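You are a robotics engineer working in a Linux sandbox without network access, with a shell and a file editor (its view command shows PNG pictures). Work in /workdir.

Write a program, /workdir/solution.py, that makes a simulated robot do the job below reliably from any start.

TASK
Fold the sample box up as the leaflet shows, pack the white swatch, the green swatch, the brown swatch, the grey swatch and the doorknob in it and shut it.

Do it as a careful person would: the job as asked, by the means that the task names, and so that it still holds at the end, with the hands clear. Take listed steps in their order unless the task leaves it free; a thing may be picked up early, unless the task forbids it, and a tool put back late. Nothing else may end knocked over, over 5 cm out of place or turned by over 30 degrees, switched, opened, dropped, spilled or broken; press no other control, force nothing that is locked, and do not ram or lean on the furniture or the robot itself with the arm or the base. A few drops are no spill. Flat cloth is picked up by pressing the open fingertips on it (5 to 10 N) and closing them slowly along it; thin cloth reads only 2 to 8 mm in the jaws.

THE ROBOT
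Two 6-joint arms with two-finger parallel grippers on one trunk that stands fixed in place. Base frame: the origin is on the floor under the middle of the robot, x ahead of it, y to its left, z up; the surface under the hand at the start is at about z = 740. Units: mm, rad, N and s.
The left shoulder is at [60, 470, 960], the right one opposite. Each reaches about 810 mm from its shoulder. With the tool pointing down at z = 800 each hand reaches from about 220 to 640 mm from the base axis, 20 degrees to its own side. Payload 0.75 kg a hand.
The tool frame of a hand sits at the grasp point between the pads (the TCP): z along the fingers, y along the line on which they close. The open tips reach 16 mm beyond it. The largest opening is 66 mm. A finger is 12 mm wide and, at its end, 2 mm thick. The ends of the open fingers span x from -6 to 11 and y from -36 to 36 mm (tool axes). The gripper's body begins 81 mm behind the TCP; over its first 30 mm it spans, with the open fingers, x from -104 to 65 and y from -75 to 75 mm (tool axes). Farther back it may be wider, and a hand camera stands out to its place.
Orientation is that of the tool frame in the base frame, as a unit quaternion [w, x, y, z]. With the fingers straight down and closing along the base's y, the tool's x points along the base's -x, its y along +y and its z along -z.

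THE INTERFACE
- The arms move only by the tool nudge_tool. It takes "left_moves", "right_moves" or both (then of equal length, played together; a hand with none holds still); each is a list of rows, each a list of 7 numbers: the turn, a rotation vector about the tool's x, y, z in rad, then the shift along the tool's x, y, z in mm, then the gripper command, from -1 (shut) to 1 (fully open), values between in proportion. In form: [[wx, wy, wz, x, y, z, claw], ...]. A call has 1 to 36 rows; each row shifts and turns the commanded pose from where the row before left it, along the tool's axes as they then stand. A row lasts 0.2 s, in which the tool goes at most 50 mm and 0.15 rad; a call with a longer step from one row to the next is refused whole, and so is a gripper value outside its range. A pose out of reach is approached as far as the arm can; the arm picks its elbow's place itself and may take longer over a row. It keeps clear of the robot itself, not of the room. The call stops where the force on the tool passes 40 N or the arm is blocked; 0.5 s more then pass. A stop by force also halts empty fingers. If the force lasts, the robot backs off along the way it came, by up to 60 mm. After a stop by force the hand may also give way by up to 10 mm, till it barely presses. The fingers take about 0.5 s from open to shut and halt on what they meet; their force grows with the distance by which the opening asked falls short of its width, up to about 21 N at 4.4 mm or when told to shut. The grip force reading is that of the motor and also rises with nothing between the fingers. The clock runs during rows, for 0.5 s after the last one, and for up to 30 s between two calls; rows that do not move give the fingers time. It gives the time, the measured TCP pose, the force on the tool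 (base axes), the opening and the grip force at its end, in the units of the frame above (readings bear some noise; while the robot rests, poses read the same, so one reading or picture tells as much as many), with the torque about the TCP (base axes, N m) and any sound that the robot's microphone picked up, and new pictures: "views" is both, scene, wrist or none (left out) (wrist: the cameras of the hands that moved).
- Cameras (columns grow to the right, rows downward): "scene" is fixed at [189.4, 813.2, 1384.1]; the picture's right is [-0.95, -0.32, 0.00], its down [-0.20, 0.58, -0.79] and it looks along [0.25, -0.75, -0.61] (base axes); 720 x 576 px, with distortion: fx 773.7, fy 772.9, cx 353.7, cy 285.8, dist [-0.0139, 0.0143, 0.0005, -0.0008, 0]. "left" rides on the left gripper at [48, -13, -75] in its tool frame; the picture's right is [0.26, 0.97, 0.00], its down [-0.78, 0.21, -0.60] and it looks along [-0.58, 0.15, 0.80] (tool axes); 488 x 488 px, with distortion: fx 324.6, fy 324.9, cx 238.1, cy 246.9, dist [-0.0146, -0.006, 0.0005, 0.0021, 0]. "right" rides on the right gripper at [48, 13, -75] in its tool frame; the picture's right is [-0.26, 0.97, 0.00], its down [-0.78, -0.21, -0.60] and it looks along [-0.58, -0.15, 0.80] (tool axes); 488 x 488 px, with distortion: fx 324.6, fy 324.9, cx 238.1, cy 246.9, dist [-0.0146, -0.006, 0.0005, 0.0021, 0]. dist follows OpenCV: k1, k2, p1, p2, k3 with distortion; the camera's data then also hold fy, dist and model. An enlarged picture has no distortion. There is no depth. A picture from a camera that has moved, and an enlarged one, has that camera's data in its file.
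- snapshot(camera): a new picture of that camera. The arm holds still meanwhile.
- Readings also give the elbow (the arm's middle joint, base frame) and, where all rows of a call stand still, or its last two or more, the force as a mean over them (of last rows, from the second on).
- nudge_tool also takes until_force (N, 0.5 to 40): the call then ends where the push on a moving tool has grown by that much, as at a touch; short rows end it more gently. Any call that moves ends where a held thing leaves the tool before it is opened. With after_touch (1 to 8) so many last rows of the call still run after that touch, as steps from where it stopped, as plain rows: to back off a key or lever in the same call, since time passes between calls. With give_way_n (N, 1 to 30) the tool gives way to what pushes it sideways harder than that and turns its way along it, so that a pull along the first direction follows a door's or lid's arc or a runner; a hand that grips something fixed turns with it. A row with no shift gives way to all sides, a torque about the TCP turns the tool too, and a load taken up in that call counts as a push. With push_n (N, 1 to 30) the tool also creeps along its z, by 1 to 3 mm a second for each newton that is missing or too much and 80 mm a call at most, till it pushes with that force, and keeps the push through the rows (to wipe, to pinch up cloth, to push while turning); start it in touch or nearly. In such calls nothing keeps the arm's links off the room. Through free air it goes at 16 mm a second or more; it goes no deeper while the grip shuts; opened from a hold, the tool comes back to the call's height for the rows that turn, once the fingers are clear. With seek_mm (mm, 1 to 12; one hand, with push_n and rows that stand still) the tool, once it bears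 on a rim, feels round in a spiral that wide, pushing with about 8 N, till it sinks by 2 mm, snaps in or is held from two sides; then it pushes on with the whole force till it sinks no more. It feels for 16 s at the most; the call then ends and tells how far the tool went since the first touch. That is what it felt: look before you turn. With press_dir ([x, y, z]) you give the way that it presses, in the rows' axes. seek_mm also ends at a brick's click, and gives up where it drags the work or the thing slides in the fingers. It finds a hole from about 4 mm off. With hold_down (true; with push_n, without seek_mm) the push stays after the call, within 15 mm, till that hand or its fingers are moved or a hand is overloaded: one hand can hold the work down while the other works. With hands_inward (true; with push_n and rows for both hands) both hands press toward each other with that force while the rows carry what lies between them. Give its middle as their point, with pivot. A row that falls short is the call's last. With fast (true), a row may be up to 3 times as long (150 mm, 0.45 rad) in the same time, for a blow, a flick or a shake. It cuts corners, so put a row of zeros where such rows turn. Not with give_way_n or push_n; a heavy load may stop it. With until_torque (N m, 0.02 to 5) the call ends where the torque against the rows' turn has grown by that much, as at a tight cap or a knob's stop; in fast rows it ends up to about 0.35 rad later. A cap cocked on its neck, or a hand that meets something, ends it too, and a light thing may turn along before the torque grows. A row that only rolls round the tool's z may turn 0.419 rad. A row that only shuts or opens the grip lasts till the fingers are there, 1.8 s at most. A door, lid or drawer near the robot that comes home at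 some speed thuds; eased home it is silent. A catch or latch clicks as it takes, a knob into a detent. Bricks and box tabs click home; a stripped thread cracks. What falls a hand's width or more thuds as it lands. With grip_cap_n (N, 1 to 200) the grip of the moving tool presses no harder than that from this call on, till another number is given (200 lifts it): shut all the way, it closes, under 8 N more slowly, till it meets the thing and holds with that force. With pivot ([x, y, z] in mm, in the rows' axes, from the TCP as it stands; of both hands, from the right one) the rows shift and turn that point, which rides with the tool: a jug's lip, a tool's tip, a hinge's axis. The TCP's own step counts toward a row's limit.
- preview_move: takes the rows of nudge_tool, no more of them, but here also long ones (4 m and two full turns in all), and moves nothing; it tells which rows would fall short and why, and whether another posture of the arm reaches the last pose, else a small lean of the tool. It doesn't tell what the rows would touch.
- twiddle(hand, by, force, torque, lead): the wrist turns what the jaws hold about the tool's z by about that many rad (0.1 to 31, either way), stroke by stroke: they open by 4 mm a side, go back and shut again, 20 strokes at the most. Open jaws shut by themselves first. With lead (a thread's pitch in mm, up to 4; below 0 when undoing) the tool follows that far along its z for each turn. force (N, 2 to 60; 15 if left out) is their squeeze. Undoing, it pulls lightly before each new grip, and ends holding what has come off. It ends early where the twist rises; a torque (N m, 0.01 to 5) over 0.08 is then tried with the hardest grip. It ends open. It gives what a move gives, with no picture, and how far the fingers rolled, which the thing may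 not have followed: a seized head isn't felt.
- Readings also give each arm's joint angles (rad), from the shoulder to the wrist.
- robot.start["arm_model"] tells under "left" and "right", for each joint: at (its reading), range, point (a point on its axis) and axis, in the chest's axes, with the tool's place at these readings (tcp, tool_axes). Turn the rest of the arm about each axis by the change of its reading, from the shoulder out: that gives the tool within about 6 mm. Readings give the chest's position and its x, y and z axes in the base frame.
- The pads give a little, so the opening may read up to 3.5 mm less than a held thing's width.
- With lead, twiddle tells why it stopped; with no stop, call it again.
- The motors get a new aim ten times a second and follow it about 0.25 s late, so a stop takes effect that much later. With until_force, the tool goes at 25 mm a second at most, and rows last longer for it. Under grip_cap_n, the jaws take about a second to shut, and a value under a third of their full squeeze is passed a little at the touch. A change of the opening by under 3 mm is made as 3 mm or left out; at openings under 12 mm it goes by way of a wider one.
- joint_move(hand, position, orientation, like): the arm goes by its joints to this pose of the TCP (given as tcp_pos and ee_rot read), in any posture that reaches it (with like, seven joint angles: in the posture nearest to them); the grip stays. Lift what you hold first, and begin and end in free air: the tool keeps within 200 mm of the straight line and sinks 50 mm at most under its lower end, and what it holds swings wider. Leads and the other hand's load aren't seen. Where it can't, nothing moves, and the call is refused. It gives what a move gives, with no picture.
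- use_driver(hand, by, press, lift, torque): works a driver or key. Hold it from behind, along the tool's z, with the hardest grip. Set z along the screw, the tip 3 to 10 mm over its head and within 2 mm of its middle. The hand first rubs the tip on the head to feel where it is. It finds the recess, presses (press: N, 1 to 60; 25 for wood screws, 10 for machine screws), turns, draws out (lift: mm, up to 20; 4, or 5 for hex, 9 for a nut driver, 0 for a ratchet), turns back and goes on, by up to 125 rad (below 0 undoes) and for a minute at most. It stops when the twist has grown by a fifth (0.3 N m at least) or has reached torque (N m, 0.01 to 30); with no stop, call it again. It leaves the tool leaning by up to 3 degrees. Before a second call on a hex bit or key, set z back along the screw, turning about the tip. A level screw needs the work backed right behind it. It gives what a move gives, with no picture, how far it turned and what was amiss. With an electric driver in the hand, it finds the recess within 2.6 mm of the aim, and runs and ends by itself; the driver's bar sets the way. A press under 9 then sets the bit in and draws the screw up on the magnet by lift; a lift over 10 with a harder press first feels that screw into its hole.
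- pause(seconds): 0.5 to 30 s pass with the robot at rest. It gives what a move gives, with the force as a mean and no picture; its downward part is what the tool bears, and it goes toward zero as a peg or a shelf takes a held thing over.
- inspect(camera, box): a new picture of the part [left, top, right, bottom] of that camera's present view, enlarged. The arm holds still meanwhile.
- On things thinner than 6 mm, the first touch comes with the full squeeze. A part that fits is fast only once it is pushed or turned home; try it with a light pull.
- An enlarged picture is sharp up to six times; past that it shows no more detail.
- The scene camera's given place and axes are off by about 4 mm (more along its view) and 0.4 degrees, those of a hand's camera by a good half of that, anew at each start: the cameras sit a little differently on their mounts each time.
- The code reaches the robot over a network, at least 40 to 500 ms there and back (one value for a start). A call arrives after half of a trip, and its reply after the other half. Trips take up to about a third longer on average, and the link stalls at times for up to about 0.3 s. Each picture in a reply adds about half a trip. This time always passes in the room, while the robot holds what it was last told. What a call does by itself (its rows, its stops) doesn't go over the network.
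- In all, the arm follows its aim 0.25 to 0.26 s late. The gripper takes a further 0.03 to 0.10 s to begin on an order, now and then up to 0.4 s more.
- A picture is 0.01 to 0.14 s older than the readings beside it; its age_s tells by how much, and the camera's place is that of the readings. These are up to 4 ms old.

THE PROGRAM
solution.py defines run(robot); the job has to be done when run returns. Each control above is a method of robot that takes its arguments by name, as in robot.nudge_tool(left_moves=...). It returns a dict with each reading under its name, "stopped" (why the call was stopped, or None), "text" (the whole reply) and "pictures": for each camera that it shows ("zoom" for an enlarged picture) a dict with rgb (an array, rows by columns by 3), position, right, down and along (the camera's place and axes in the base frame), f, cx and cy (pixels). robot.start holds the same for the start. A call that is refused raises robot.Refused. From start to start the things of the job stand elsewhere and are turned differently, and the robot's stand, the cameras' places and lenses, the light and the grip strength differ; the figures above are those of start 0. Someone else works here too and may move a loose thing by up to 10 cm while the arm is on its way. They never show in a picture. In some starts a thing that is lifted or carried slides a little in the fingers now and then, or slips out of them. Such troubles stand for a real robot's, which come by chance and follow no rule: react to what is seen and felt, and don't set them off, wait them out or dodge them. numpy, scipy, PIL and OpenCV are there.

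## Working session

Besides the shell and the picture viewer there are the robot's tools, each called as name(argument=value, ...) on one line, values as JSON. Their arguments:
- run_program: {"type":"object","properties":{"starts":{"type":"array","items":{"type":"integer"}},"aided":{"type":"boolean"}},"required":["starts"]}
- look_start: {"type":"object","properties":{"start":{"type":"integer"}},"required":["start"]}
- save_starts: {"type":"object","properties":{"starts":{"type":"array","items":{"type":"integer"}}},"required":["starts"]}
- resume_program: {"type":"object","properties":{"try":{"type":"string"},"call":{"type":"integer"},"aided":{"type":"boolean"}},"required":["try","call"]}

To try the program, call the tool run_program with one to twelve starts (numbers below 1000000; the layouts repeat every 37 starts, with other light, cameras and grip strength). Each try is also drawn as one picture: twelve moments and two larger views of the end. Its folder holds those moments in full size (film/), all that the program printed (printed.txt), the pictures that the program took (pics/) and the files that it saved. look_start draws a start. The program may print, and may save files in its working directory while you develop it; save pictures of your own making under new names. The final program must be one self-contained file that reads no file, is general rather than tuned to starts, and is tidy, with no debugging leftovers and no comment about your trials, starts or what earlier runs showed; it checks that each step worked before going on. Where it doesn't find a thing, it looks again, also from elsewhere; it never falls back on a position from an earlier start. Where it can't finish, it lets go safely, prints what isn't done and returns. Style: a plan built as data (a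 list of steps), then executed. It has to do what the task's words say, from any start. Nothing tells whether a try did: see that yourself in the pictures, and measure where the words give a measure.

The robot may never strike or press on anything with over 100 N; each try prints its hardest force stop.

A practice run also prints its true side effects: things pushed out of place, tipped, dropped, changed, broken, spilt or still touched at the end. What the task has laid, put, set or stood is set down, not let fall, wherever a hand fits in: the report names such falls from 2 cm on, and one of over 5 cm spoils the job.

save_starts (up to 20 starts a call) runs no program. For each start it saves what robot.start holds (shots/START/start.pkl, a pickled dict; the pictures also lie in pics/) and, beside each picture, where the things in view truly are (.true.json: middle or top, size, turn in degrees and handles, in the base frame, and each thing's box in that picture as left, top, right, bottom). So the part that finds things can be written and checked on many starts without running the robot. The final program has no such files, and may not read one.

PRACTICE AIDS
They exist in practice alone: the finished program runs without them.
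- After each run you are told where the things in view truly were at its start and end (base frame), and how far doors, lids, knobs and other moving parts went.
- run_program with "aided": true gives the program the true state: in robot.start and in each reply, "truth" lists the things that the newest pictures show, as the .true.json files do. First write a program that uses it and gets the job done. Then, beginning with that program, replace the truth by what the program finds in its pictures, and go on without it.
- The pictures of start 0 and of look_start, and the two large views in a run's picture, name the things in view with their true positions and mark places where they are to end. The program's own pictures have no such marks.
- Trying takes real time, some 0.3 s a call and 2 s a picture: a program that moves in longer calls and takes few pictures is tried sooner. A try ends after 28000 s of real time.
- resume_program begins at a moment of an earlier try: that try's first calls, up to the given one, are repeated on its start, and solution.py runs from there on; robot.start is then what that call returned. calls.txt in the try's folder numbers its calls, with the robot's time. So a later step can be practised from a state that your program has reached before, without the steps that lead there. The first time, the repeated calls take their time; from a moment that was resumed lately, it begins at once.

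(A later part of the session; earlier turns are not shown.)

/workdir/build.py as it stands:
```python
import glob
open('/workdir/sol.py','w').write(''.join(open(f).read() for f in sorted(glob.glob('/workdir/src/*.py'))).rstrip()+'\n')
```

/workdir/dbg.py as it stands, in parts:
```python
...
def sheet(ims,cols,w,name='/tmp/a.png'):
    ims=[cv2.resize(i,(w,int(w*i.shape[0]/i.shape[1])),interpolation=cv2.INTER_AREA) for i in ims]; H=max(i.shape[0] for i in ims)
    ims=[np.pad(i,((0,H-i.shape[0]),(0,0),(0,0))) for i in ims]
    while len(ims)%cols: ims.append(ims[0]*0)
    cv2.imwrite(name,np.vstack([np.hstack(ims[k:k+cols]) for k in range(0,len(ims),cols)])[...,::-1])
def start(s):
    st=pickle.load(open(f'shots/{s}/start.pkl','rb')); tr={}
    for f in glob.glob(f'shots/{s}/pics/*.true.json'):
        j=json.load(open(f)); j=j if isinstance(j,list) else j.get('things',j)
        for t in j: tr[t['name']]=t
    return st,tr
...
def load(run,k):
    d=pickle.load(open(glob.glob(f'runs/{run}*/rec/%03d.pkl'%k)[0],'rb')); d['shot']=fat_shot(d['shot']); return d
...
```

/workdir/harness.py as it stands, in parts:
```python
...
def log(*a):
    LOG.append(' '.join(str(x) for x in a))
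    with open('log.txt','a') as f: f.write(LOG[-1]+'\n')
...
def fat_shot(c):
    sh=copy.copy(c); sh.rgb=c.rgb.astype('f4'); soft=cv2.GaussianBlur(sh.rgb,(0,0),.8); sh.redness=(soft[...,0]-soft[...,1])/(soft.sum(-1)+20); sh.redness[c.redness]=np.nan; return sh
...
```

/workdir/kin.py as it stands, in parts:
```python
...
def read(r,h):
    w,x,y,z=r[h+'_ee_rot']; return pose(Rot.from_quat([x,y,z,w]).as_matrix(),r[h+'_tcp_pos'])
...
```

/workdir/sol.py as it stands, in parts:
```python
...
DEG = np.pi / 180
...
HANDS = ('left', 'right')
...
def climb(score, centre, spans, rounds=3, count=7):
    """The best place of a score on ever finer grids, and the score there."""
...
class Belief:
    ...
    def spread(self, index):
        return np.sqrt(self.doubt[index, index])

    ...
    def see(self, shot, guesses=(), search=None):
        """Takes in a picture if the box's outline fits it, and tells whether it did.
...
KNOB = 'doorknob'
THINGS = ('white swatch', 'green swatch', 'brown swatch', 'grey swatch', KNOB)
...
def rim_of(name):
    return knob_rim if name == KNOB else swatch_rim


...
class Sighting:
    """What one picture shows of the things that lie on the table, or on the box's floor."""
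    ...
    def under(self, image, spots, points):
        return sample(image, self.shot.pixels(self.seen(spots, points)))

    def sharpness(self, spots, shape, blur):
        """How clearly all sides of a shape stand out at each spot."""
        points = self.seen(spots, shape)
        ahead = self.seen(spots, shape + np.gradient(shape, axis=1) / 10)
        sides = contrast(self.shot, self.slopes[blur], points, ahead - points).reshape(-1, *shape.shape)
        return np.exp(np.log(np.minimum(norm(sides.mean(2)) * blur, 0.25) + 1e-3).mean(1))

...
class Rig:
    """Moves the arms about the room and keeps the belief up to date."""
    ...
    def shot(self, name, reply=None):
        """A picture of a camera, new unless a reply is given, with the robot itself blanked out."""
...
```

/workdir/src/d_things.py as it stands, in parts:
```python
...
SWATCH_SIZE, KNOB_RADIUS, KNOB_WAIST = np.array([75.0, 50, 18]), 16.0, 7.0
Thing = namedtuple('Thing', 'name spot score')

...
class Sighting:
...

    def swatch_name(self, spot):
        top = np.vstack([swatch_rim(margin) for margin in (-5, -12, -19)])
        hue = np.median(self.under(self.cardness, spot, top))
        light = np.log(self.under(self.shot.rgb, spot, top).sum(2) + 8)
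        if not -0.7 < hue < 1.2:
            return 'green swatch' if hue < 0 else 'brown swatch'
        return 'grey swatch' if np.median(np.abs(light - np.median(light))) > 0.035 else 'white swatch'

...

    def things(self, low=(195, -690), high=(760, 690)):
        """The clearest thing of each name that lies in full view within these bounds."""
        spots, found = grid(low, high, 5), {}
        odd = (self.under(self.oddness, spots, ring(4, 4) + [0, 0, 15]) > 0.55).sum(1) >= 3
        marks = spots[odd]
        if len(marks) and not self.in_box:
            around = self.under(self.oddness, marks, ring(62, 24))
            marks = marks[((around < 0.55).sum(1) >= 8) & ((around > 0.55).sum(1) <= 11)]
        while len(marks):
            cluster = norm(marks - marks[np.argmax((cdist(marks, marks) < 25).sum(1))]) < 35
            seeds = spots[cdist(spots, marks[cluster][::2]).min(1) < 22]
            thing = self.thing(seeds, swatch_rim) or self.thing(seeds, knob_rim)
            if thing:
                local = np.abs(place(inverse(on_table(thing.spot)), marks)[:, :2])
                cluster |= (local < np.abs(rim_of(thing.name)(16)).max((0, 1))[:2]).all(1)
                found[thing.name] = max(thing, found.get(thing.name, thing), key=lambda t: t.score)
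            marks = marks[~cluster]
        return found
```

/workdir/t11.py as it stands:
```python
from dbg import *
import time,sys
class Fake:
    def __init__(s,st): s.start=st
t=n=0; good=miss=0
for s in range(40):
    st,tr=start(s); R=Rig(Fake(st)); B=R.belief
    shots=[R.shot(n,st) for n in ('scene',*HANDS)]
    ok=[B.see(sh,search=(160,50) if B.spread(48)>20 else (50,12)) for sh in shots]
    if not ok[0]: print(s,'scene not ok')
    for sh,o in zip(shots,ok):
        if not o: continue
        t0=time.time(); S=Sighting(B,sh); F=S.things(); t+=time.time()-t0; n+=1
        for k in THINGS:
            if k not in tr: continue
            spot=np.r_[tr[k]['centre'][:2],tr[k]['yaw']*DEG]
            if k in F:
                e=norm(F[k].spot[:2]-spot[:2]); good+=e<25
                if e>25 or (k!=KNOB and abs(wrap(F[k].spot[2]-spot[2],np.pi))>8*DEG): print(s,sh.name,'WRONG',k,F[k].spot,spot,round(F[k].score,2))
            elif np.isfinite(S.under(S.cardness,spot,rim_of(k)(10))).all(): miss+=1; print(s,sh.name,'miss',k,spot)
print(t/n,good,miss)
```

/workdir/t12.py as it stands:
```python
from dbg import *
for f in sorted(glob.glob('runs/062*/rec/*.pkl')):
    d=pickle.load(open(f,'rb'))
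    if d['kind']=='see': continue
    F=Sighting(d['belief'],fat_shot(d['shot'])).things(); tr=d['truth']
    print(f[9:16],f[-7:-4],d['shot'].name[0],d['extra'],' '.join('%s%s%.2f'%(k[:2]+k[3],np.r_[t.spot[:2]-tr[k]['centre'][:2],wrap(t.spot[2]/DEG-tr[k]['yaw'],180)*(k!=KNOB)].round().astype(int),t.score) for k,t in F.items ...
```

```bash
cd /workdir && for r in 036 037 038 039 046 052 058 061; do echo "== $r"; cat runs/${r}*/printed.txt | grep -v TEXT | cut -c1-175 | tail -26; done | head -190
```

```text
== 036
bend near side (3, -2, 60, 99) (40, 0, 1)
 landed [ 40.7 -41.2  -0.8]
  to 140: w24.4/28.0 g0 al42 tip[-35.5   1.1] f[13. 24.] th 135 set 80
  to 150: w18.9/23.0 g0 al42 tip[-32.8   0.9] f[13. 26.] th 134 set 80
  to 160: w14.0/17.5 g1 al43 tip[-32.1   1. ] f[13. 26.] th 135 set 80
STOP stopped in row 11 (left hand): the held thing left the tool; the commanded pose is now the
  to 170: w6.9/10.9 g0 al43 tip[-32.    1.1] f[ 9. 20.] th 127 set 80
done box[453, 41, 742] y-3 t0 nS=80 nFE=-1 nBE=-1
== step 4 done, call 64
== 037
  File "solution.py", line 5, in run
    play(robot,[0]*3+[
    ~~~~^^^^^^^^^^^^^^
      lambda g:(ear2(g,'left','near front ear',LID),g.park('left'),g.free('right')),
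      ^^^^^^^^^^^^^^^^^^^^^^^^^^^^^^^^^^^^^^^^^^^^^^^^^^^^^^^^^^^^^^^^^^^^^^^^^^^^^^
    ...<6 lines>...
      lambda g:roll2(g,'left',[(0,-30),(0,-45)]),
      ^^^^^^^^^^^^^^^^^^^^^^^^^^^^^^^^^^^^^^^^^^^
      ],'/workdir/runs/025_start0/st3.pkl')
      ^^^^^^^^^^^^^^^^^^^^^^^^^^^^^^^^^^^^^
  File "/workdir/dev.py", line 152, in play
    steps[i](g); g.step=i+1; rb,r=g.robot,g.r; g.robot=g.r=None
    ~~~~~~~~^^^
  File "solution.py", line 11, in <lambda>
    lambda g:(g.shift('left','near side',np.array([410,40,0])),crease(g,'left','top',[0,-15,15],160,88)),
                                                               ~~~~~~^^^^^^^^^^^^^^^^^^^^^^^^^^^^^^^^^^
  File "/workdir/dev3.py", line 39, in crease
    s.move(step=7,hold=2,**{h:[W(at(H,al,w),G(w-over),F(th)) for al,w,th in S[1:]]}); p,al=seat(); w1=s.r[h+'_width']; fz=np.array(s.r[h+'_ft_force'])@H[:3,:3]
    ~~~~~~^^^^^^^^^^^^^^^^^^^^^^^^^^^^^^^^^^^^^^^^^^^^^^^^^^^^^^^^^^^^^^^^^^^^^^^^^^
  File "/workdir/rig.py", line 80, in move
    for w in seq[h]+seq[h][-1:]*hold: q=a.motor(w.T,q); rows[h].append((q,w.grip,w.force))
                                        ~~~~~~~^^^^^^^
  File "/workdir/rig.py", line 44, in motor
    if (q<QMIN+.01).any() or (q>QMAX-.01).any(): raise ValueError(f'{s.h} joint limit {(q/D).round()}')
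                                                 ^^^^^^^^^^^^^^^^^^^^^^^^^^^^^^^^^^^^^^^^^^^^^^^^^^^^^^
ValueError: left joint limit [-54.  70.  40.  25. 108. 126.]
== 038
    lambda g:roll3(g,'left'),
             ~~~~~^^^^^^^^^^
  File "/workdir/dev3.py", line 86, in roll3
    for p in P: s.move(step=7,views='both',opt=dict(grip_cap_n=200),**{h:p}); s.rep(' roll %s'%tf(inv(s.B)@p[-1].T,[0,0,15.5]).round(),h)
                ~~~~~~^^^^^^^^^^^^^^^^^^^^^^^^^^^^^^^^^^^^^^^^^^^^^^^^^^^^^^
  File "/workdir/rig.py", line 99, in move
    if np.linalg.norm((s.arm[h].goal()-s.arm[h].true())[:3,3])>20: raise RuntimeError('short: '+r['text'][:600])
                                                                   ^^^^^^^^^^^^^^^^^^^^^^^^^^^^^^^^^^^^^^^^^^^^^
RuntimeError: short: clock: 552.6
left_tcp_pos: [410.2, 146.3, 813.9]
left_ee_rot: [0.007, 0.009, 0.991, -0.131]
left_ft_force: [-10.5, 12.8, 25.4]
left_moment: [-0.56, 0.13, -0.08]
left_width: 41.6
left_finger_force: 5.1
left_joint angles: [0.663, 0.531, 0.0, 1.693, 0.288, 0.768, 0.452]
left_elbow: [220.1, 345.2, 1189.1]
right_tcp_pos: [401.4, -10.3, 754.5]
right_ee_rot: [-0.302, 0.782, 0.524, 0.153]
right_ft_force: [-0.3, -1.2, 21.4]
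right_moment: [0.13, 0.13, 0.08]
right_width: 0.0
right_finger_force: 14.3
right_joint angles: [0.75, 0.862, 0.0, 1.449, 1.019, 0.649, 1.925]
right_elbow: [255.0, -288.0, 1109.9]
le
== 039
 set box[399, 73, 741] y0 t0 fS=86 fBE=74 I=1 T=57 fFE=81 nFE=76 F=35 nBE=75
== step 10 done, call 202
fork (27, 25, 57, 99) -1
 fork [ -0. 114.  37.] [  3. 113.  38.] w66 f[-5  3  4] box[399, 73, 741] y0 t0 I=1 T=57 F=34 fS=86 fBE=74 nFE=76 nS=74 nBE=75
 fork [-0. 80. 60.] [ 3. 85. 58.] w66 f[-4  9 -4] box[399, 73, 741] y0 t0 I=1 T=55 fS=86 F=73 fBE=74 nFE=84 nS=74 nBE=75
 fork [ 0. 79. 54.] [ 4. 85. 55.] w62 f[-6 14  8] box[402, 65, 741] y2 t0 I=1 T=67 fS=86 F=62 fBE=74 nFE=80 nS=74 nBE=75
 fork [ 0. 76. 51.] [ 4. 88. 43.] w56 f[-4 11  1] box[403, 63, 741] y2 t0 I=6 T=91 F=47 fS=87 fBE=74 nFE=79 nS=74 nBE=75
 braced w43 [ 99. -36.  12.] w44 f[ 5  0 16] box[404, 63, 741] y2 t0 I=6 T=91 F=47 fS=90 fBE=74 nFE=79 nS=74 nBE=75
== step 11 done, call 208
 alone [-7. 72. 44.] w55 f[-3  2  0] box[391, 45, 744] y1 t1 I=6 T=96 F=40 fS=79 nFE=78 fBE=74 nS=74 B=1 nBE=75
brace near side (20, 30, 39, 21) (-35, -20, 1, 6)
 braced w37 [-92. -28.   9.] w39 f[-7 -8 21] box[389, 43, 743] y1 t1 I=6 T=93 F=43 nS=89 nBE=75 nFE=86 B=1 fS=79 fBE=74
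 both [ 2. 99. 44.] w56 f[ 0 -1 -2] box[389, 43, 743] y1 t1 I=6 T=93 F=43 nS=89 nBE=75 nFE=86 B=1 fS=79 fBE=74
== step 12 done, call 216
 fork [ 10. 102.  42.] [ 1. 92. 38.] w55 f[-8  2  3] box[388, 45, 741] y2 t0 I=7 T=100 F=54 nS=89 nBE=75 fFE=99 nFE=87 fS=82
 fork [ 10. 102.  35.] [ 1. 91. 33.] w54 f[-7  2  6] box[388, 45, 741] y1 t0 I=11 T=100 F=56 nS=90 nBE=75 nFE=90 fS=87
 fork [ 10. 104.  30.] [ 1. 93. 29.] w53 f[-7  4  6] box[388, 45, 741] y1 t0 I=12 T=100 F=56 nS=90 nBE=75 nFE=91 fS=87
STOP stopped in row 3 (left hand): the held thing left the tool; the commanded pose is now the 
 fork [ 10. 107.  24.] [  9. 109.  24.] w30 f[ 6 -4 -6] box[389, 44, 742] y1 t0 T=61 F=51 nS=89 nBE=75 fFE=78 nFE=86 fS=78
 fork [ 10. 111.  20.] [ 13. 113.  23.] w22 f[-7  8  3] box[390, 43, 742] y0 t0 T=61 F=49 nS=89 nBE=75 fFE=76 nFE=86 fS=77
 fork [ 10. 116.  16.] [ 15. 112.  25.] w12 f[ 6 -8  0] box[391, 42, 741] y0 t0 T=53 F=55 I=-1 nS=88 nBE=75 nFE=87 fS=76
 squeezed [ 16. 107.  32.] w6 f[-4  1 -3] box[392, 45, 742] y0 t0 T=33 F=69 I=-2 nS=87 nBE=75 fFE=82 nFE=87 fS=74
 held box[392, 45, 742] y0 t1 T=33 F=69 I=-2 nS=87 nBE=75 fFE=83 nFE=87 B=0 fS=74
== step 13 done, call 225
 set box[396, 42, 742] y-1 t0 nS=84 nBE=75 I=-1 T=50 F=37 fFE=75 nFE=78 fS=74
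== step 14 done, call 226
== 046
shift (29, 39, 60, 99)
pinched [-108.    1.   24.] w2 f[ 2 -5  6] box[391, 66, 741] y3 t0 nS=89 nBE=75 I=90 T=90 F=89 fBE=74 fS=90
moved [-87. -22.  26.] w2 f[-5  8  1] box[413, 39, 742] y0 t0 nS=89 nBE=75 I=90 T=90 F=89 B=-0 fBE=74 fS=90
shifted box[413, 39, 742] y0 t0 nS=89 nBE=75 T=90 I=90 F=89 fBE=74 fS=90
== step 17 done, call 261
crease near wing (17, -9, 152, 99) (-235, 0, -1) reach 357 back 0.0
  25 d11: shut w53/54 up w51/53 al16 tip[-10.9   1.4] f[12. 24.] g6 th 23 set 8 [2. 1.] 
  57 d17: shut w58/59 up w52/53 al34 tip[-18.    1.8] f[11. 28.] g6 th 57 set 29 [1. 0.] 
  120 d25: shut w61/62 up w21/27 al44 tip[-24.1   2.6] f[ 9. 21.] g0 th 125 set 68 [1. 1.] 
  155 d34: shut w49/49 up w12/15 al45 tip[-33.2   2. ] f[ 9. 26.] g0 th 157 set 92 [1. 2.] 
done box[418, 43, 742] y0 t0 nW=92 nBE=75 fBE=74 nS=89 nFE=90
== step 18 done, call 299
crease far wing (12, -8, 164, 99) (250, 0, 1) reach 551 back 0.9
  25 d9: shut w54/51 up w52/50 al17 tip[-13.7   1.4] f[13. 20.] g6 th 25 set 9 [-2.  1.] 
  58 d16: shut w60/58 up w52/52 al36 tip[-19.3   2. ] f[ 5. 24.] g7 th 61 set 32 [-1.  0.] 
  120 d27: shut w62/63 up w22/29 al44 tip[-24.    1.8] f[ 3. 22.] g0 th 119 set 65 [-3.  1.] 
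  155 d33: shut w51/52 up w13/15 al45 tip[-30.1   1.8] f[ 4. 18.] g0 th 152 set 88 [-1.  0.] 
done box[411, 45, 742] y-2 t0 fW=88 fBE=74 nW=91 nBE=75 fS=90 T=90
== step 19 done, call 337
crease tuck (16, -8, 147, 99) (0, 0, 1) reach 380 back 0.0
  25 d10: shut w51/53 up w50/52 al16 tip[-9.2  1.1] f[ 9. 23.] g6 th 23 set 8 [1. 0.] 
  57 d17: shut w58/59 up w51/53 al34 tip[-17.3   2.1] f[ 7. 26.] g6 th 57 set 30 [0. 0.] 
  120 d22: shut w57/59 up w19/25 al44 tip[-24.3   2.3] f[ 7. 20.] g0 th 124 set 68 [1. 1.] 
done box[413, 46, 742] y-3 t0 LF=68 nW=91 fW=88 nBE=75 fBE=74 T=90 F=89
== step 20 done, call 366
== 052
(90, 15, 65, 3) [  1. -73. 150.] w0 f[ 0 -2 -6] box[398, -12, 742] y0 t0 T=90 L=11 F=90 I=90 LF=93 fW=88 nW=89 B=90 nS=89 nBE=90
(90, 30, 60, 3) [  3. -49. 141.] w0 f[-7 -6  3] box[398, -12, 742] y0 t0 T=90 L=25 F=90 I=90 LF=93 fW=88 nW=89 B=90 nBE=90 nS=89
(90, 42, 50, 3) [  4. -31. 130.] w0 f[-6 -7  3] box[398, -12, 742] y0 t0 T=90 L=38 F=90 I=90 LF=93 fW=88 nW=89 B=90 nBE=90 nS=89
holder gone box[398, -6, 742] y0 t0 L=36 T=90 LF=93 fW=88 F=89 I=90 nW=89 B=90 nBE=90 nS=89
(90, 55, 45, 3) [  3. -14. 117.] w0 f[-6 -8  4] box[398, -4, 741] y0 t0 L=49 LF=93 T=90 F=89 fW=88 I=90 nW=89 B=90 nBE=90 fS=90
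(90, 68, 40, 3) [ 3. -1. 97.] w0 f[-6 -7  3] box[398, -4, 741] y0 t0 L=64 LF=93 T=90 F=89 fW=88 I=90 nW=89 fS=90 nBE=90
(90, 76, 35, 3) [ 2.  3. 84.] w0 f[-6 -7  3] box[398, -4, 741] y0 t0 L=74 LF=93 T=90 F=89 I=90 nW=89 fS=90 nS=89
(90, 83, 30, 3) [ 5.  9. 81.] w0 f[ -8 -10  10] box[400, 0, 741] y-1 t0 L=75 LF=93 T=90 F=89 fW=88 I=90 nW=89 fS=90 nS=89
Traceback (most recent call last):
  File "solution.py", line 4, in run
    play(robot,[0]*22+[raise4,shut3],'/workdir/runs/050_start0/st22.pkl')
    ~~~~^^^^^^^^^^^^^^^^^^^^^^^^^^^^^^^^^^^^^^^^^^^^^^^^^^^^^^^^^^^^^^^^^
  File "/workdir/dev.py", line 152, in play
    steps[i](g); g.step=i+1; rb,r=g.robot,g.r; g.robot=g.r=None
    ~~~~~~~~^^^
  File "/workdir/dev5.py", line 80, in shut3
    s.move(step=12,views='both',**{h:T}); s.rep(str(k),h)
    ~~~~~~^^^^^^^^^^^^^^^^^^^^^^^^^^^^^^
  File "/workdir/rig.py", line 107, in move
    if np.linalg.norm((s.arm[h].goal()-s.arm[h].true())[:3,3])>20: raise RuntimeError('short: %s %s'%(h,(s.arm[h].goal()-s.arm[h].true())[:3,3]))
                                                                   ^^^^^^^^^^^^^^^^^^^^^^^^^^^^^^^^^^^^^^^^^^^^^^^^^^^^^^^^^^^^^^^^^^^^^^^^^^^^^^
RuntimeError: short: right [ -8.   -5.4 -23.8]
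== 058
46 [  2. -31. 118.] w0 f[-6 -6  4] box[398, -13, 741] y0 t0 L=43 T=90 F=90 LF=68 fW=88 B=90 nW=89 nBE=90 nS=90
holder gone box[398, -13, 741] y0 t0 L=44 T=90 LF=68 F=89 fW=88 B=90 nW=89 nBE=90 fS=91 nS=90
62 [  0. -66.  62.] w66 f[1 2 4] box[403, 97, 742] y-2 t0 L=22 T=90 B=49 F=89 fW=88 nW=89 nBE=87 nS=90 LF=68 fS=91
== step 23 done, call 409
Traceback (most recent call last):
  File "solution.py", line 5, in run
    play(robot,[0]*20+[
    ~~~~^^^^^^^^^^^^^^^
  File "/workdir/dev.py", line 152, in play
    steps[i](g); g.step=i+1; rb,r=g.robot,g.r; g.robot=g.r=None
    ~~~~~~~~^^^
  File "/workdir/dev5.py", line 163, in tuck3
    _,m,A,sx=s.best(h,[(0,[w.T for w in path(sx)],sx) for sx in(1,-1)],s.body(OTHER[h]),40); print('tuck',m,sx); P=path(sx)
             ~~~~~~^^^^^^^^^^^^^^^^^^^^^^^^^^^^^^^^^^^^^^^^^^^^^^^^^^^^^^^^^^^^^^^^^^^^^^^^
  File "/workdir/dev.py", line 38, in best
    if not out: raise RuntimeError(h+' cannot reach')
                ^^^^^^^^^^^^^^^^^^^^^^^^^^^^^^^^^^^^^
RuntimeError: left cannot reach
== 061
holder (29, 64, 60, 99)
held [-0. 89. 52.] w0 f[ 0  0 14] box[398, -13, 742] y1 t0 T=90 F=89 nBE=83 nS=89 fS=89 fBE=90 nW=98
raise (9, 32, 89, 99) (1, 45)
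 pinched [-101. -236.   26.] w2 f[1 0 3] box[397, -13, 742] y1 t0 T=90 nW=89 F=89 LF=68 nS=89 fS=89 nBE=83
 turned [-102.  -66.  146.] w2 f[ -6 -15   4] box[397, -13, 741] y0 t0 T=90 nW=90 F=89 L=11 LF=68 nBE=89 nS=89 fS=89 B=83
 set box[397, -13, 741] y0 t0 T=90 F=90 nW=89 nS=89 fS=89 LF=68 L=-1 nBE=84 B=32
== step 22 done, call 424
shut (15, 47, 60, 99) -1
64 [  4.  -6. 103.] w0 f[-6 -8  3] box[397, -13, 742] y0 t0 T=90 L=62 F=89 LF=68 fW=98 B=90 nW=89 fS=89 nBE=90
holder gone box[396, -9, 741] y0 t0 L=61 LF=68 T=90 B=90 F=89 nW=89 fS=89 nBE=90 nS=89
== step 23 done, call 430
tuck (22, 77, 19, 99) -1
hover box[396, -6, 742] y0 t0 L=60 LF=68 B=90 nW=89 T=90 nBE=90 fS=89 nS=89 F=89
forked [  1.  65. 108.] w49 f[0 1 3] box[397, -7, 741] y0 t0 LF=68 L=64 T=90 F=89 fW=98 B=90 nW=89 nBE=90 fS=89
backstop [  2. -96.  43.] w0 f[-5 -4  4] box[397, -7, 741] y0 t0 LF=68 B=90 T=90 nBE=90 L=65 F=89 fW=98 nW=89 fS=89
 [  0.  61. 102.] [ -0.  59. 105.] w43 f[ 9 -7 -2] box[396, -9, 741] y0 t0 LF=85 B=90 T=90 nBE=90 L=66 F=89 fW=98 nW=89 fS=89 nS=89
 [ 0. 59. 95.] [ -1.  55. 100.] w38 f[ 8 -4 -1] box[396, -9, 741] y0 t0 LF=107 B=90 T=90 L=67 nBE=90 F=89 fW=98 nW=89 nS=89 fS=89
 [ 0. 62. 81.] [-2. 60. 82.] w36 f[1 2 5] box[395, -9, 741] y1 t0 LF=107 B=90 T=90 F=89 L=74 fW=98 nW=89 nS=89 fS=89
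```

```bash
cd /workdir && cat lay2.py | cut -c1-240; cat > t13.py <<'E'
from dbg import *
for s in range(37):
    st,tr=start(s); b=tr['sample box']
    print(s,'box %.0f %.0f %.0f |'%(*b['centre'][:2],b['yaw']%360-180),' '.join('%s(%.0f,%.0f,%.0f)'%(k[:2]+k[3],*tr[k]['centre'][:2],tr[k]['yaw']) for k in THINGS if k in tr),[ (k,np.round(v['centre'][:2]).tolist()) for k,v in tr.items() if 'box' not in k and k not in THINGS])
E
python3 t13.py
```

```text
import pickle,json,glob,numpy as np,cv2
from boxm import *
from vis import outline
im=np.full((900,1500,3),255,'u1'); P=lambda x,y:(int(750-y),int(900-x))
cv2.rectangle(im,P(0,750),P(180,-750),(200,200,200),-1)
rows=[]
for s in range(37):
    T={}
    for f in glob.glob(f'shots/{s}/**/*.true.json',recursive=True):
        d=json.load(open(f)); d=d if isinstance(d,list) else d.get('things',d)
        for t in d: T[t['name']]=t
    st=pickle.load(open(f'shots/{s}/start.pkl','rb'))
    b=T['sample box']; rows.append((s,*b['centre'][:2],b['yaw']%360-180))
    if s==0: print([ (n,T[n].get('size')) for n in T if 'box' not in n], st['chest position'])
    cv2.circle(im,P(*b['centre'][:2]),3,(0,0,0),-1)
    for n,c in (('white swatch',(150,150,0)),('green swatch',(0,160,0)),('brown swatch',(0,70,140)),('grey swatch',(90,90,90)),('doorknob',(0,0,255))):
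        if n not in T: print(s,'no',n); continue
        t=T[n]; sz=t['size']; R=rz(t['yaw']*D)[:2,:2]; C=np.array([[1,1],[1,-1],[-1,-1],[-1,1]])*np.array(sz[:2])/2@R.T+t['centre'][:2]
        cv2.polylines(im,[np.array([P(*p) for p in C])],True,c,1)
    if s: assert st['chest position'][2]==960 or print(s,st['chest position']) is None
for b in ((420,52,0),(395,70,10),(400,80,0),(400,-12,0)):
    O=tf(flat((b[0],b[1],b[2]*D)),np.c_[outline(),np.zeros(len(outline()))]); cv2.polylines(im,[np.array([P(*p[:2]) for p in O])],True,(255,0,255),1)
for y in (470,-470): cv2.circle(im,P(60,y),590,(255,0,0),1)
for y in range(-700,701,100): cv2.putText(im,str(y),P(10,y),0,.4,(0,0,0))
for x in range(100,900,100): cv2.putText(im,str(x),P(x,745),0,.4,(0,0,0))
cv2.imwrite('/tmp/a.png',im); print([tuple(int(v) for v in r) for r in rows])
0 box 403 48 -18 | wht(587,275,50) gre(374,354,-99) brw(550,411,48) gry(320,-428,-66) dor(465,-490,-36) []
1 box 373 27 9 | wht(303,282,144) gre(437,416,-50) brw(547,311,49) gry(302,-406,27) dor(594,-301,-175) []
2 box 413 85 7 | wht(330,341,-82) gre(427,389,-132) brw(647,309,96) gry(330,-444,-169) dor(355,-336,-91) []
3 box 416 -13 -7 | wht(418,396,-16) gre(283,302,141) brw(622,206,146) gry(475,-541,113) dor(312,-413,59) []
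4 box 484 71 -23 | wht(312,304,-2) gre(417,392,-6) brw(536,405,-44) gry(391,-368,113) dor(586,-402,-33) []
5 box 357 118 2 | wht(325,518,135) gre(339,406,-78) brw(530,363,-118) gry(374,-381,57) dor(305,-473,-180) []
6 box 460 70 -5 | wht(372,385,47) gre(583,357,118) brw(616,460,178) gry(594,-334,175) dor(712,-268,0) []
7 box 375 135 -2 | wht(315,421,129) gre(500,414,-176) brw(602,372,-60) gry(359,-320,139) dor(386,-410,-94) []
8 box 357 136 -4 | wht(247,486,-103) gre(412,421,-150) brw(593,480,63) gry(526,-340,113) dor(285,-276,-86) []
9 box 418 69 2 | wht(328,387,37) gre(433,349,82) brw(596,301,-135) gry(558,-346,-106) dor(336,-402,68) []
10 box 416 82 -28 | wht(298,438,47) gre(250,271,71) brw(483,398,-129) gry(582,-405,-110) dor(272,-370,-65) []
11 box 347 74 23 | wht(297,373,42) gre(485,502,-179) brw(479,406,-169) gry(357,-329,-137) dor(248,-372,-160) []
12 box 489 51 -19 | wht(454,350,-45) gre(363,464,-105) brw(560,413,32) gry(668,-374,164) dor(405,-400,-79) []
13 box 411 78 -6 | wht(613,299,-159) gre(434,439,64) brw(697,458,86) gry(537,-316,67) []
14 box 403 16 -17 | wht(396,282,152) gre(334,420,-68) brw(582,312,-23) gry(678,-449,-2) dor(516,-387,-126) []
15 box 388 27 29 | wht(551,411,169) gre(509,305,60) brw(404,490,-108) gry(334,-377,-45) dor(505,-394,142) []
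16 box 425 -66 -9 | wht(402,326,107) gre(539,330,141) brw(491,231,-160) gry(347,-542,-1) dor(459,-584,-50) []
17 box 458 -19 1 | wht(418,391,132) gre(637,257,26) brw(619,448,170) gry(321,-448,26) dor(287,-359,-81) []
18 box 405 181 4 | wht(286,532,45) gre(470,532,-21) brw(335,440,11) gry(298,-364,-107) dor(387,-272,79) []
19 box 392 41 2 | wht(297,423,-152) gre(504,297,6) brw(409,383,-108) gry(584,-351,-122) dor(443,-378,36) []
20 box 467 37 -23 | wht(357,305,-123) gre(666,257,-138) brw(555,410,-24) gry(568,-425,90) dor(408,-363,-82) []
21 box 441 108 -22 | wht(278,393,-15) gre(415,393,16) brw(524,395,146) gry(449,-431,-126) dor(328,-353,51) []
22 box 458 121 1 | wht(330,514,175) gre(429,378,-99) brw(516,551,108) gry(675,-279,-179) dor(343,-290,160) []
23 box 464 55 -8 | wht(315,298,-7) gre(364,424,81) brw(477,389,-43) gry(468,-378,-24) dor(497,-492,-99) []
24 box 409 106 0 | wht(360,367,-92) gre(557,500,159) brw(570,386,141) gry(471,-330,153) dor(279,-311,40) []
25 box 428 89 -3 | wht(320,386,50) gre(492,448,68) brw(629,398,-28) gry(310,-431,-141) dor(393,-329,-7) []
26 box 470 2 -3 | wht(401,412,4) gre(537,314,179) brw(669,314,-28) gry(565,-524,175) dor(631,-397,133) []
27 box 382 25 -37 | wht(284,307,26) gre(305,424,96) brw(516,312,167) gry(359,-369,167) dor(324,-442,27) []
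28 box 411 44 -11 | wht(437,360,-92) gre(652,267,-168) brw(291,433,131) gry(454,-484,45) dor(420,-374,-57) []
29 box 411 111 14 | wht(497,421,-105) gre(329,390,69) brw(656,357,49) gry(562,-332,155) dor(399,-375,89) []
30 box 448 -37 20 | wht(361,353,9) gre(527,242,-61) brw(646,315,52) gry(436,-438,150) dor(338,-450,-80) [('plinth clip', [571.0, 884.0])]
31 box 395 64 3 | wht(476,490,22) gre(428,370,55) brw(636,372,-41) gry(668,-317,16) dor(357,-382,17) []
32 box 395 26 -17 | wht(417,339,-98) gre(586,224,-74) brw(659,382,-87) gry(376,-442,142) dor(559,-306,-173) []
33 box 388 37 9 | wht(672,368,-178) gre(566,364,152) brw(421,309,-107) gry(317,-422,-95) dor(281,-298,8) []
34 box 457 18 -3 | wht(334,261,-87) gre(496,405,-99) brw(658,277,65) gry(611,-372,151) dor(365,-435,76) []
35 box 390 63 21 | wht(381,388,134) gre(543,454,-50) brw(631,229,-10) gry(409,-404,4) dor(332,-356,-74) []
36 box 423 -11 1 | wht(409,431,152) gre(584,244,-168) brw(571,351,-80) gry(350,-461,91) dor(489,-433,86) []
```

```bash
cd /workdir && cat > t14.py <<'E'
from dbg import *
import time,sys
class Fake:
    def __init__(s,st): s.start=st
rows={k:[] for k in THINGS}; ims={k:[] for k in THINGS}
def feats(S,k,spot,tag):
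    rim=rim_of(k)
    if not np.isfinite(S.under(S.cardness,spot,rim(12))).all(): return
    spot,score=climb(lambda t:S.sharpness(t,rim(),S.fine),spot,[10,10,7*DEG*(k!=KNOB)],4)
    top=np.vstack([rim(m) for m in ((-5,-12,-19) if k!=KNOB else (-3,-6,-10))]); c=S.under(S.cardness,spot,top)
    light=np.log(S.under(S.shot.rgb,spot,top).sum(2)+8); out=np.log(S.under(S.shot.rgb,spot,rim(22)).sum(2)+8)
    rows[k].append((score,np.median(c),np.median(np.abs(light-np.median(light))),np.median(light)-np.median(out)))
    g=np.mgrid[-45:45:.7,-60:60:.7]; P=np.dstack([g[1],g[0],0*g[0]+(18 if k!=KNOB else 7)])
    ims[k].append(np.clip(np.nan_to_num(S.under(S.shot.rgb,spot,P.reshape(-1,3))).reshape(*P.shape)*1.3,0,255).astype('u1'))
for f in sorted(glob.glob('runs/062*/rec/*.pkl')):
    d=pickle.load(open(f,'rb'))
    if d['kind']=='see' or d['shot'].name=='scene': continue
    S=Sighting(d['belief'],fat_shot(d['shot']))
    for k in THINGS:
        if k in d['truth']: t=d['truth'][k]; feats(S,k,np.r_[t['centre'][:2],t['yaw']*DEG],f)
for s in range(40):
    st,tr=start(s); R=Rig(Fake(st)); B=R.belief
    shots=[R.shot(n,st) for n in ('scene',*HANDS)]
    ok=[B.see(sh,search=(160,50) if B.spread(48)>20 else (50,12)) for sh in shots]
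    for sh,o in zip(shots[1:],ok[1:]):
        if o:
            S=Sighting(B,sh)
            for k in THINGS:
                if k in tr: feats(S,k,np.r_[tr[k]['centre'][:2],tr[k]['yaw']*DEG],s)
np.set_printoptions(precision=3)
for k,r in rows.items(): r=np.array(r); print(k,len(r)); print(np.percentile(r,[0,10,50,90,100],axis=0).T)
sheet([im for k in THINGS for im in (ims[k][::max(1,len(ims[k])//9)]+ims[k]*9)[:9]],9,150)
E
python3 t14.py
```

```text
white swatch 7
[[ 0.174  0.188  0.208  0.232  0.237]
 [-0.012  0.009  0.077  0.212  0.282]
 [ 0.004  0.004  0.004  0.013  0.015]
 [   nan    nan    nan    nan    nan]]
green swatch 11
[[ 0.091  0.094  0.116  0.162  0.172]
 [-1.711 -1.643 -1.571 -1.1   -1.088]
 [ 0.007  0.008  0.011  0.023  0.028]
 [ 0.07   0.083  0.099  0.162  0.208]]
brown swatch 11
[[ 0.147  0.154  0.173  0.221  0.238]
 [ 2.018  2.028  2.303  2.473  2.59 ]
 [ 0.023  0.024  0.028  0.031  0.033]
 [-0.151 -0.147 -0.103 -0.019  0.13 ]]
grey swatch 2
[[ 0.146  0.148  0.155  0.163  0.165]
 [-0.095 -0.076  0.001  0.078  0.098]
 [ 0.111  0.112  0.115  0.119  0.12 ]
 [   nan    nan    nan    nan    nan]]
doorknob 8
[[0.181 0.189 0.209 0.242 0.248]
 [2.707 2.812 2.948 3.457 3.617]
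 [0.046 0.062 0.115 0.36  0.405]
 [  nan   nan   nan   nan   nan]]
```

View /tmp/a.png

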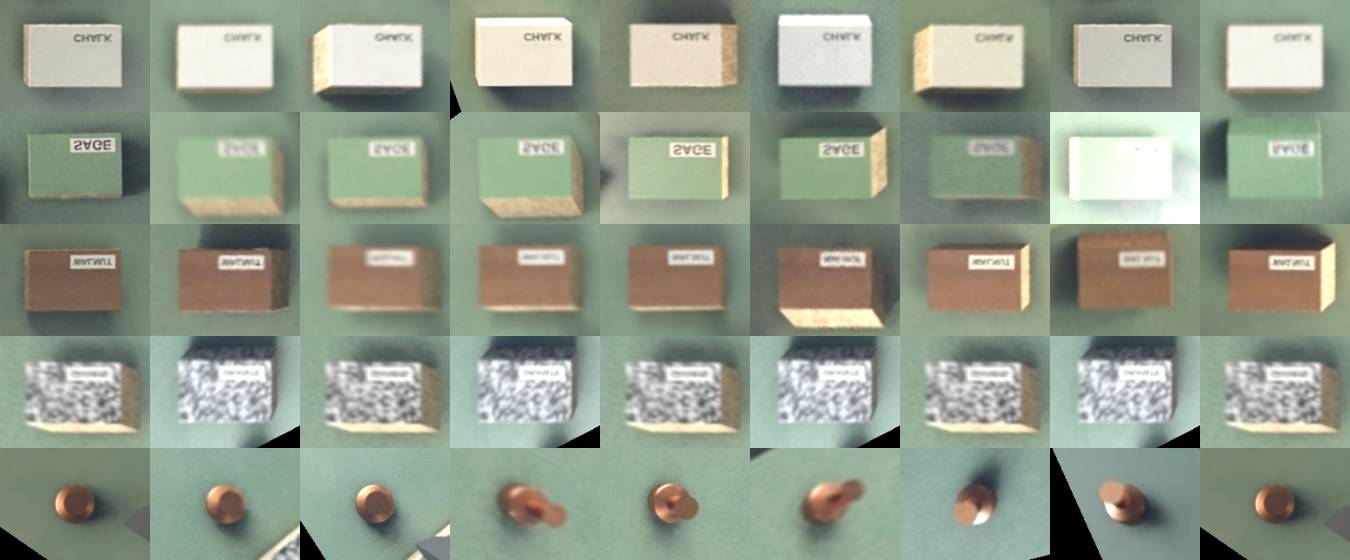

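```bash
cd /workdir && python3 - <<'E'
s=open('src/d_things.py').read()
a=s.index("    def swatch_name(self, spot):"); b=s.index("    def things(self")
s=s[:a]+'''    def settle(self, rim, spot, reach=5):
        """The spot, near a given one, at which a rim stands out best, and how clearly it does."""
        spans = [reach, reach, 7 * DEG * (rim is swatch_rim)]
        return climb(lambda trial: self.sharpness(trial, rim(), self.fine), spot, spans, count=4 + 3 * (reach // 5))

    def name_at(self, rim, spot):
        """Tells the things apart by hue and grain; the green one from the table by its label."""
        top = np.vstack([rim(margin) for margin in ((-5, -12, -19) if rim is swatch_rim else (-3, -6, -10))])
        hues, light = self.under(self.cardness, spot, top), np.log(self.under(self.shot.rgb, spot, top).sum(2) + 8)
        if np.isnan(hues).mean() > 0.3:
            return None
        hue, grain = np.nanmedian(hues), np.nanmedian(np.abs(light - np.nanmedian(light)))
        if rim is knob_rim:
            return KNOB if hue > 1.5 else None
        if hue < -0.6:
            labels = [self.under(self.cardness, spot, LABEL * [side, side, 1]).mean() for side in (-1, 1)]
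            return 'green swatch' if np.fmax(*labels) > hue + 0.5 else None
        return 'brown swatch' if hue > 1.2 else 'grey swatch' if grain > 0.04 else 'white swatch'

    def thing(self, seeds, rim):
        """The thing with this rim that lies in full view near some seeds, or None."""
        turns = np.arange(0, np.pi, 10 * DEG) if rim is swatch_rim else [0]
        spots = np.array([(x, y, turn) for x, y in seeds[:, :2] for turn in turns])
        rough = spots[np.argsort(self.sharpness(spots, rim(), self.rough))[-5:]]
        spot, score = max((self.settle(rim, start) for start in rough), key=lambda found: found[1])
        name, around = self.name_at(rim, spot), self.under(self.oddness, spot, rim(20))
        alone = self.in_box or (around < 0.7).sum() > max(0.7 * np.isfinite(around).sum(), 10)
        whole = np.isfinite(self.under(self.cardness, spot, rim(1))).mean() > 0.93
        return Thing(name, spot, score) if name and alone and whole and score > CLEARNESS[name] else None

    def confirm(self, name, spot):
        """The thing, if it lies about where it is expected; part of it may be hidden."""
        spot, score = self.settle(rim_of(name), spot, 10)
        found = score > 0.7 * CLEARNESS[name] and self.name_at(rim_of(name), spot) == name
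        return Thing(name, spot, score) if found else None

'''+s[b:]
s=s.replace('''Thing = namedtuple''','''LABEL = np.array([(x, y, 18.0) for x in (14, 19, 24, 29) for y in (-19, -14)])
CLEARNESS = dict(zip(THINGS, (0.12, 0.08, 0.11, 0.11, 0.13)))
Thing = namedtuple''')
open('src/d_things.py','w').write(s)
E
python3 build.py; sed -i 's/if not o: continue/if not o or sh.name=="scene": continue/' t11.py; python3 t11.py; cat >> t12.py <<'E'
    if d['kind']=='hover':
        k=d['extra']; t=Sighting(d['belief'],fat_shot(d['shot'])).confirm(k,np.r_[np.add(tr[k]['centre'][:2],[3,-3]),tr[k]['yaw']*DEG+.05]); print('     confirm',t and (t.spot[:2]-tr[k]['centre'][:2],round(t.score,2)))
E
python3 t12.py
```

```text
7 scene not ok
24 scene not ok
0.5138829393046243 32 0
start18 018 s None brw[-2 -4  1]0.15 wht[  4 -11   8]0.14
start18 019 l None brw[-2 -3  0]0.18 wht[-1 -4 -1]0.23
start18 020 l None gre[ 0 -5  0]0.11
start18 021 l None 
start18 022 l white swatch wht[ 0 -3 -2]0.25
     confirm (array([-0.3, -2.9]), np.float64(0.25))
start18 023 l green swatch 
     confirm None
start18 024 l brown swatch brw[-1 -3  0]0.23
     confirm (array([-1. , -2.4]), np.float64(0.23))
start18 025 r None 
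start18 026 r None 
start18 027 r None 
start18 028 r grey swatch gry[-5 -3  0]0.19 dor[-5 -3  0]0.18
     confirm (array([-5. , -2.9]), np.float64(0.19))
start18 029 r doorknob dor[-3 -4  0]0.23
     confirm (array([-3.4, -3.7]), np.float64(0.24))
start27 018 s None wht[  4 -24   2]0.18 brw[  3 -19   2]0.23 dor[  5 -12   0]0.25 gre[  3 -21   0]0.16
start27 019 l None brw[3 0 1]0.20 gre[ 0 -2  1]0.17
start27 020 l None 
start27 021 l None 
start27 022 l white swatch wht[ 2 -2 -1]0.25
     confirm (array([ 1.9, -1.4]), np.float64(0.25))
start27 023 l green swatch 
     confirm (array([ 2.7, -1.2]), np.float64(0.21))
start27 024 l brown swatch brw[2 0 1]0.22
     confirm (array([ 1.7, -0. ]), np.float64(0.23))
start27 025 r None dor[ 3 -3  0]0.24
start27 026 r None 
start27 027 r None 
start27 028 r grey swatch gry[ 2 -3  0]0.16
     confirm (array([ 2.4, -3.3]), np.float64(0.16))
start27 029 r doorknob dor[ 2 -3  0]0.23
     confirm (array([ 2.5, -3. ]), np.float64(0.24))
start6/ 018 s None gry[0 2 0]0.18 wht[ 1 -1 -1]0.14 brw[ -2 -19  -2]0.17 gre[-1  0  0]0.14 dor[-2  0  0]0.25
start6/ 019 l None wht[0 1 0]0.23 brw[-3 -2 -1]0.15 gre[-2  1  0]0.09
start6/ 020 l None brw[-2 -2  0]0.16 gre[-2  1  0]0.11
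start6/ 021 l None brw[-1 -3  0]0.16 gre[-3  0  0]0.12
start6/ 022 l white swatch wht[ 0  2 -2]0.25 brw[-3  1  0]0.15 gre[-16  -6  -1]0.09
     confirm (array([0.2, 1.6]), np.float64(0.25))
start6/ 023 l green swatch gre[-1  1  0]0.16
     confirm (array([-1. ,  0.7]), np.float64(0.16))
start6/ 024 l brown swatch brw[-1  1  0]0.20
     confirm (array([-0.9,  1.4]), np.float64(0.2))
start6/ 025 r None gry[1 1 1]0.16 dor[ 3 -1  0]0.21
start6/ 026 r None 
start6/ 027 r None 
start6/ 028 r grey swatch gry[0 0 0]0.18
     confirm (array([ 0. , -0.3]), np.float64(0.18))
start6/ 029 r doorknob dor[3 0 0]0.18
     confirm (array([ 2.5, -0.2]), np.float64(0.19))
```

```bash
cd /workdir && cat > t15.py <<'E'
from dbg import *
ims=[]
for r,k in (('062_start18',25),('062_start18',26),('062_start27',19),('062_start27',25),('062_start18',23),('062_start27',23),('062_start6',22),('062_start18',20)):
    d=load(r,k); sh=d['shot']; im=np.clip(sh.rgb*1.2,0,255); im[np.isnan(sh.redness)]*=[1,.6,1]; ims.append(im.astype('u1'))
sheet(ims,4,380)
E
python3 t15.py
```

```text
(no output)
```

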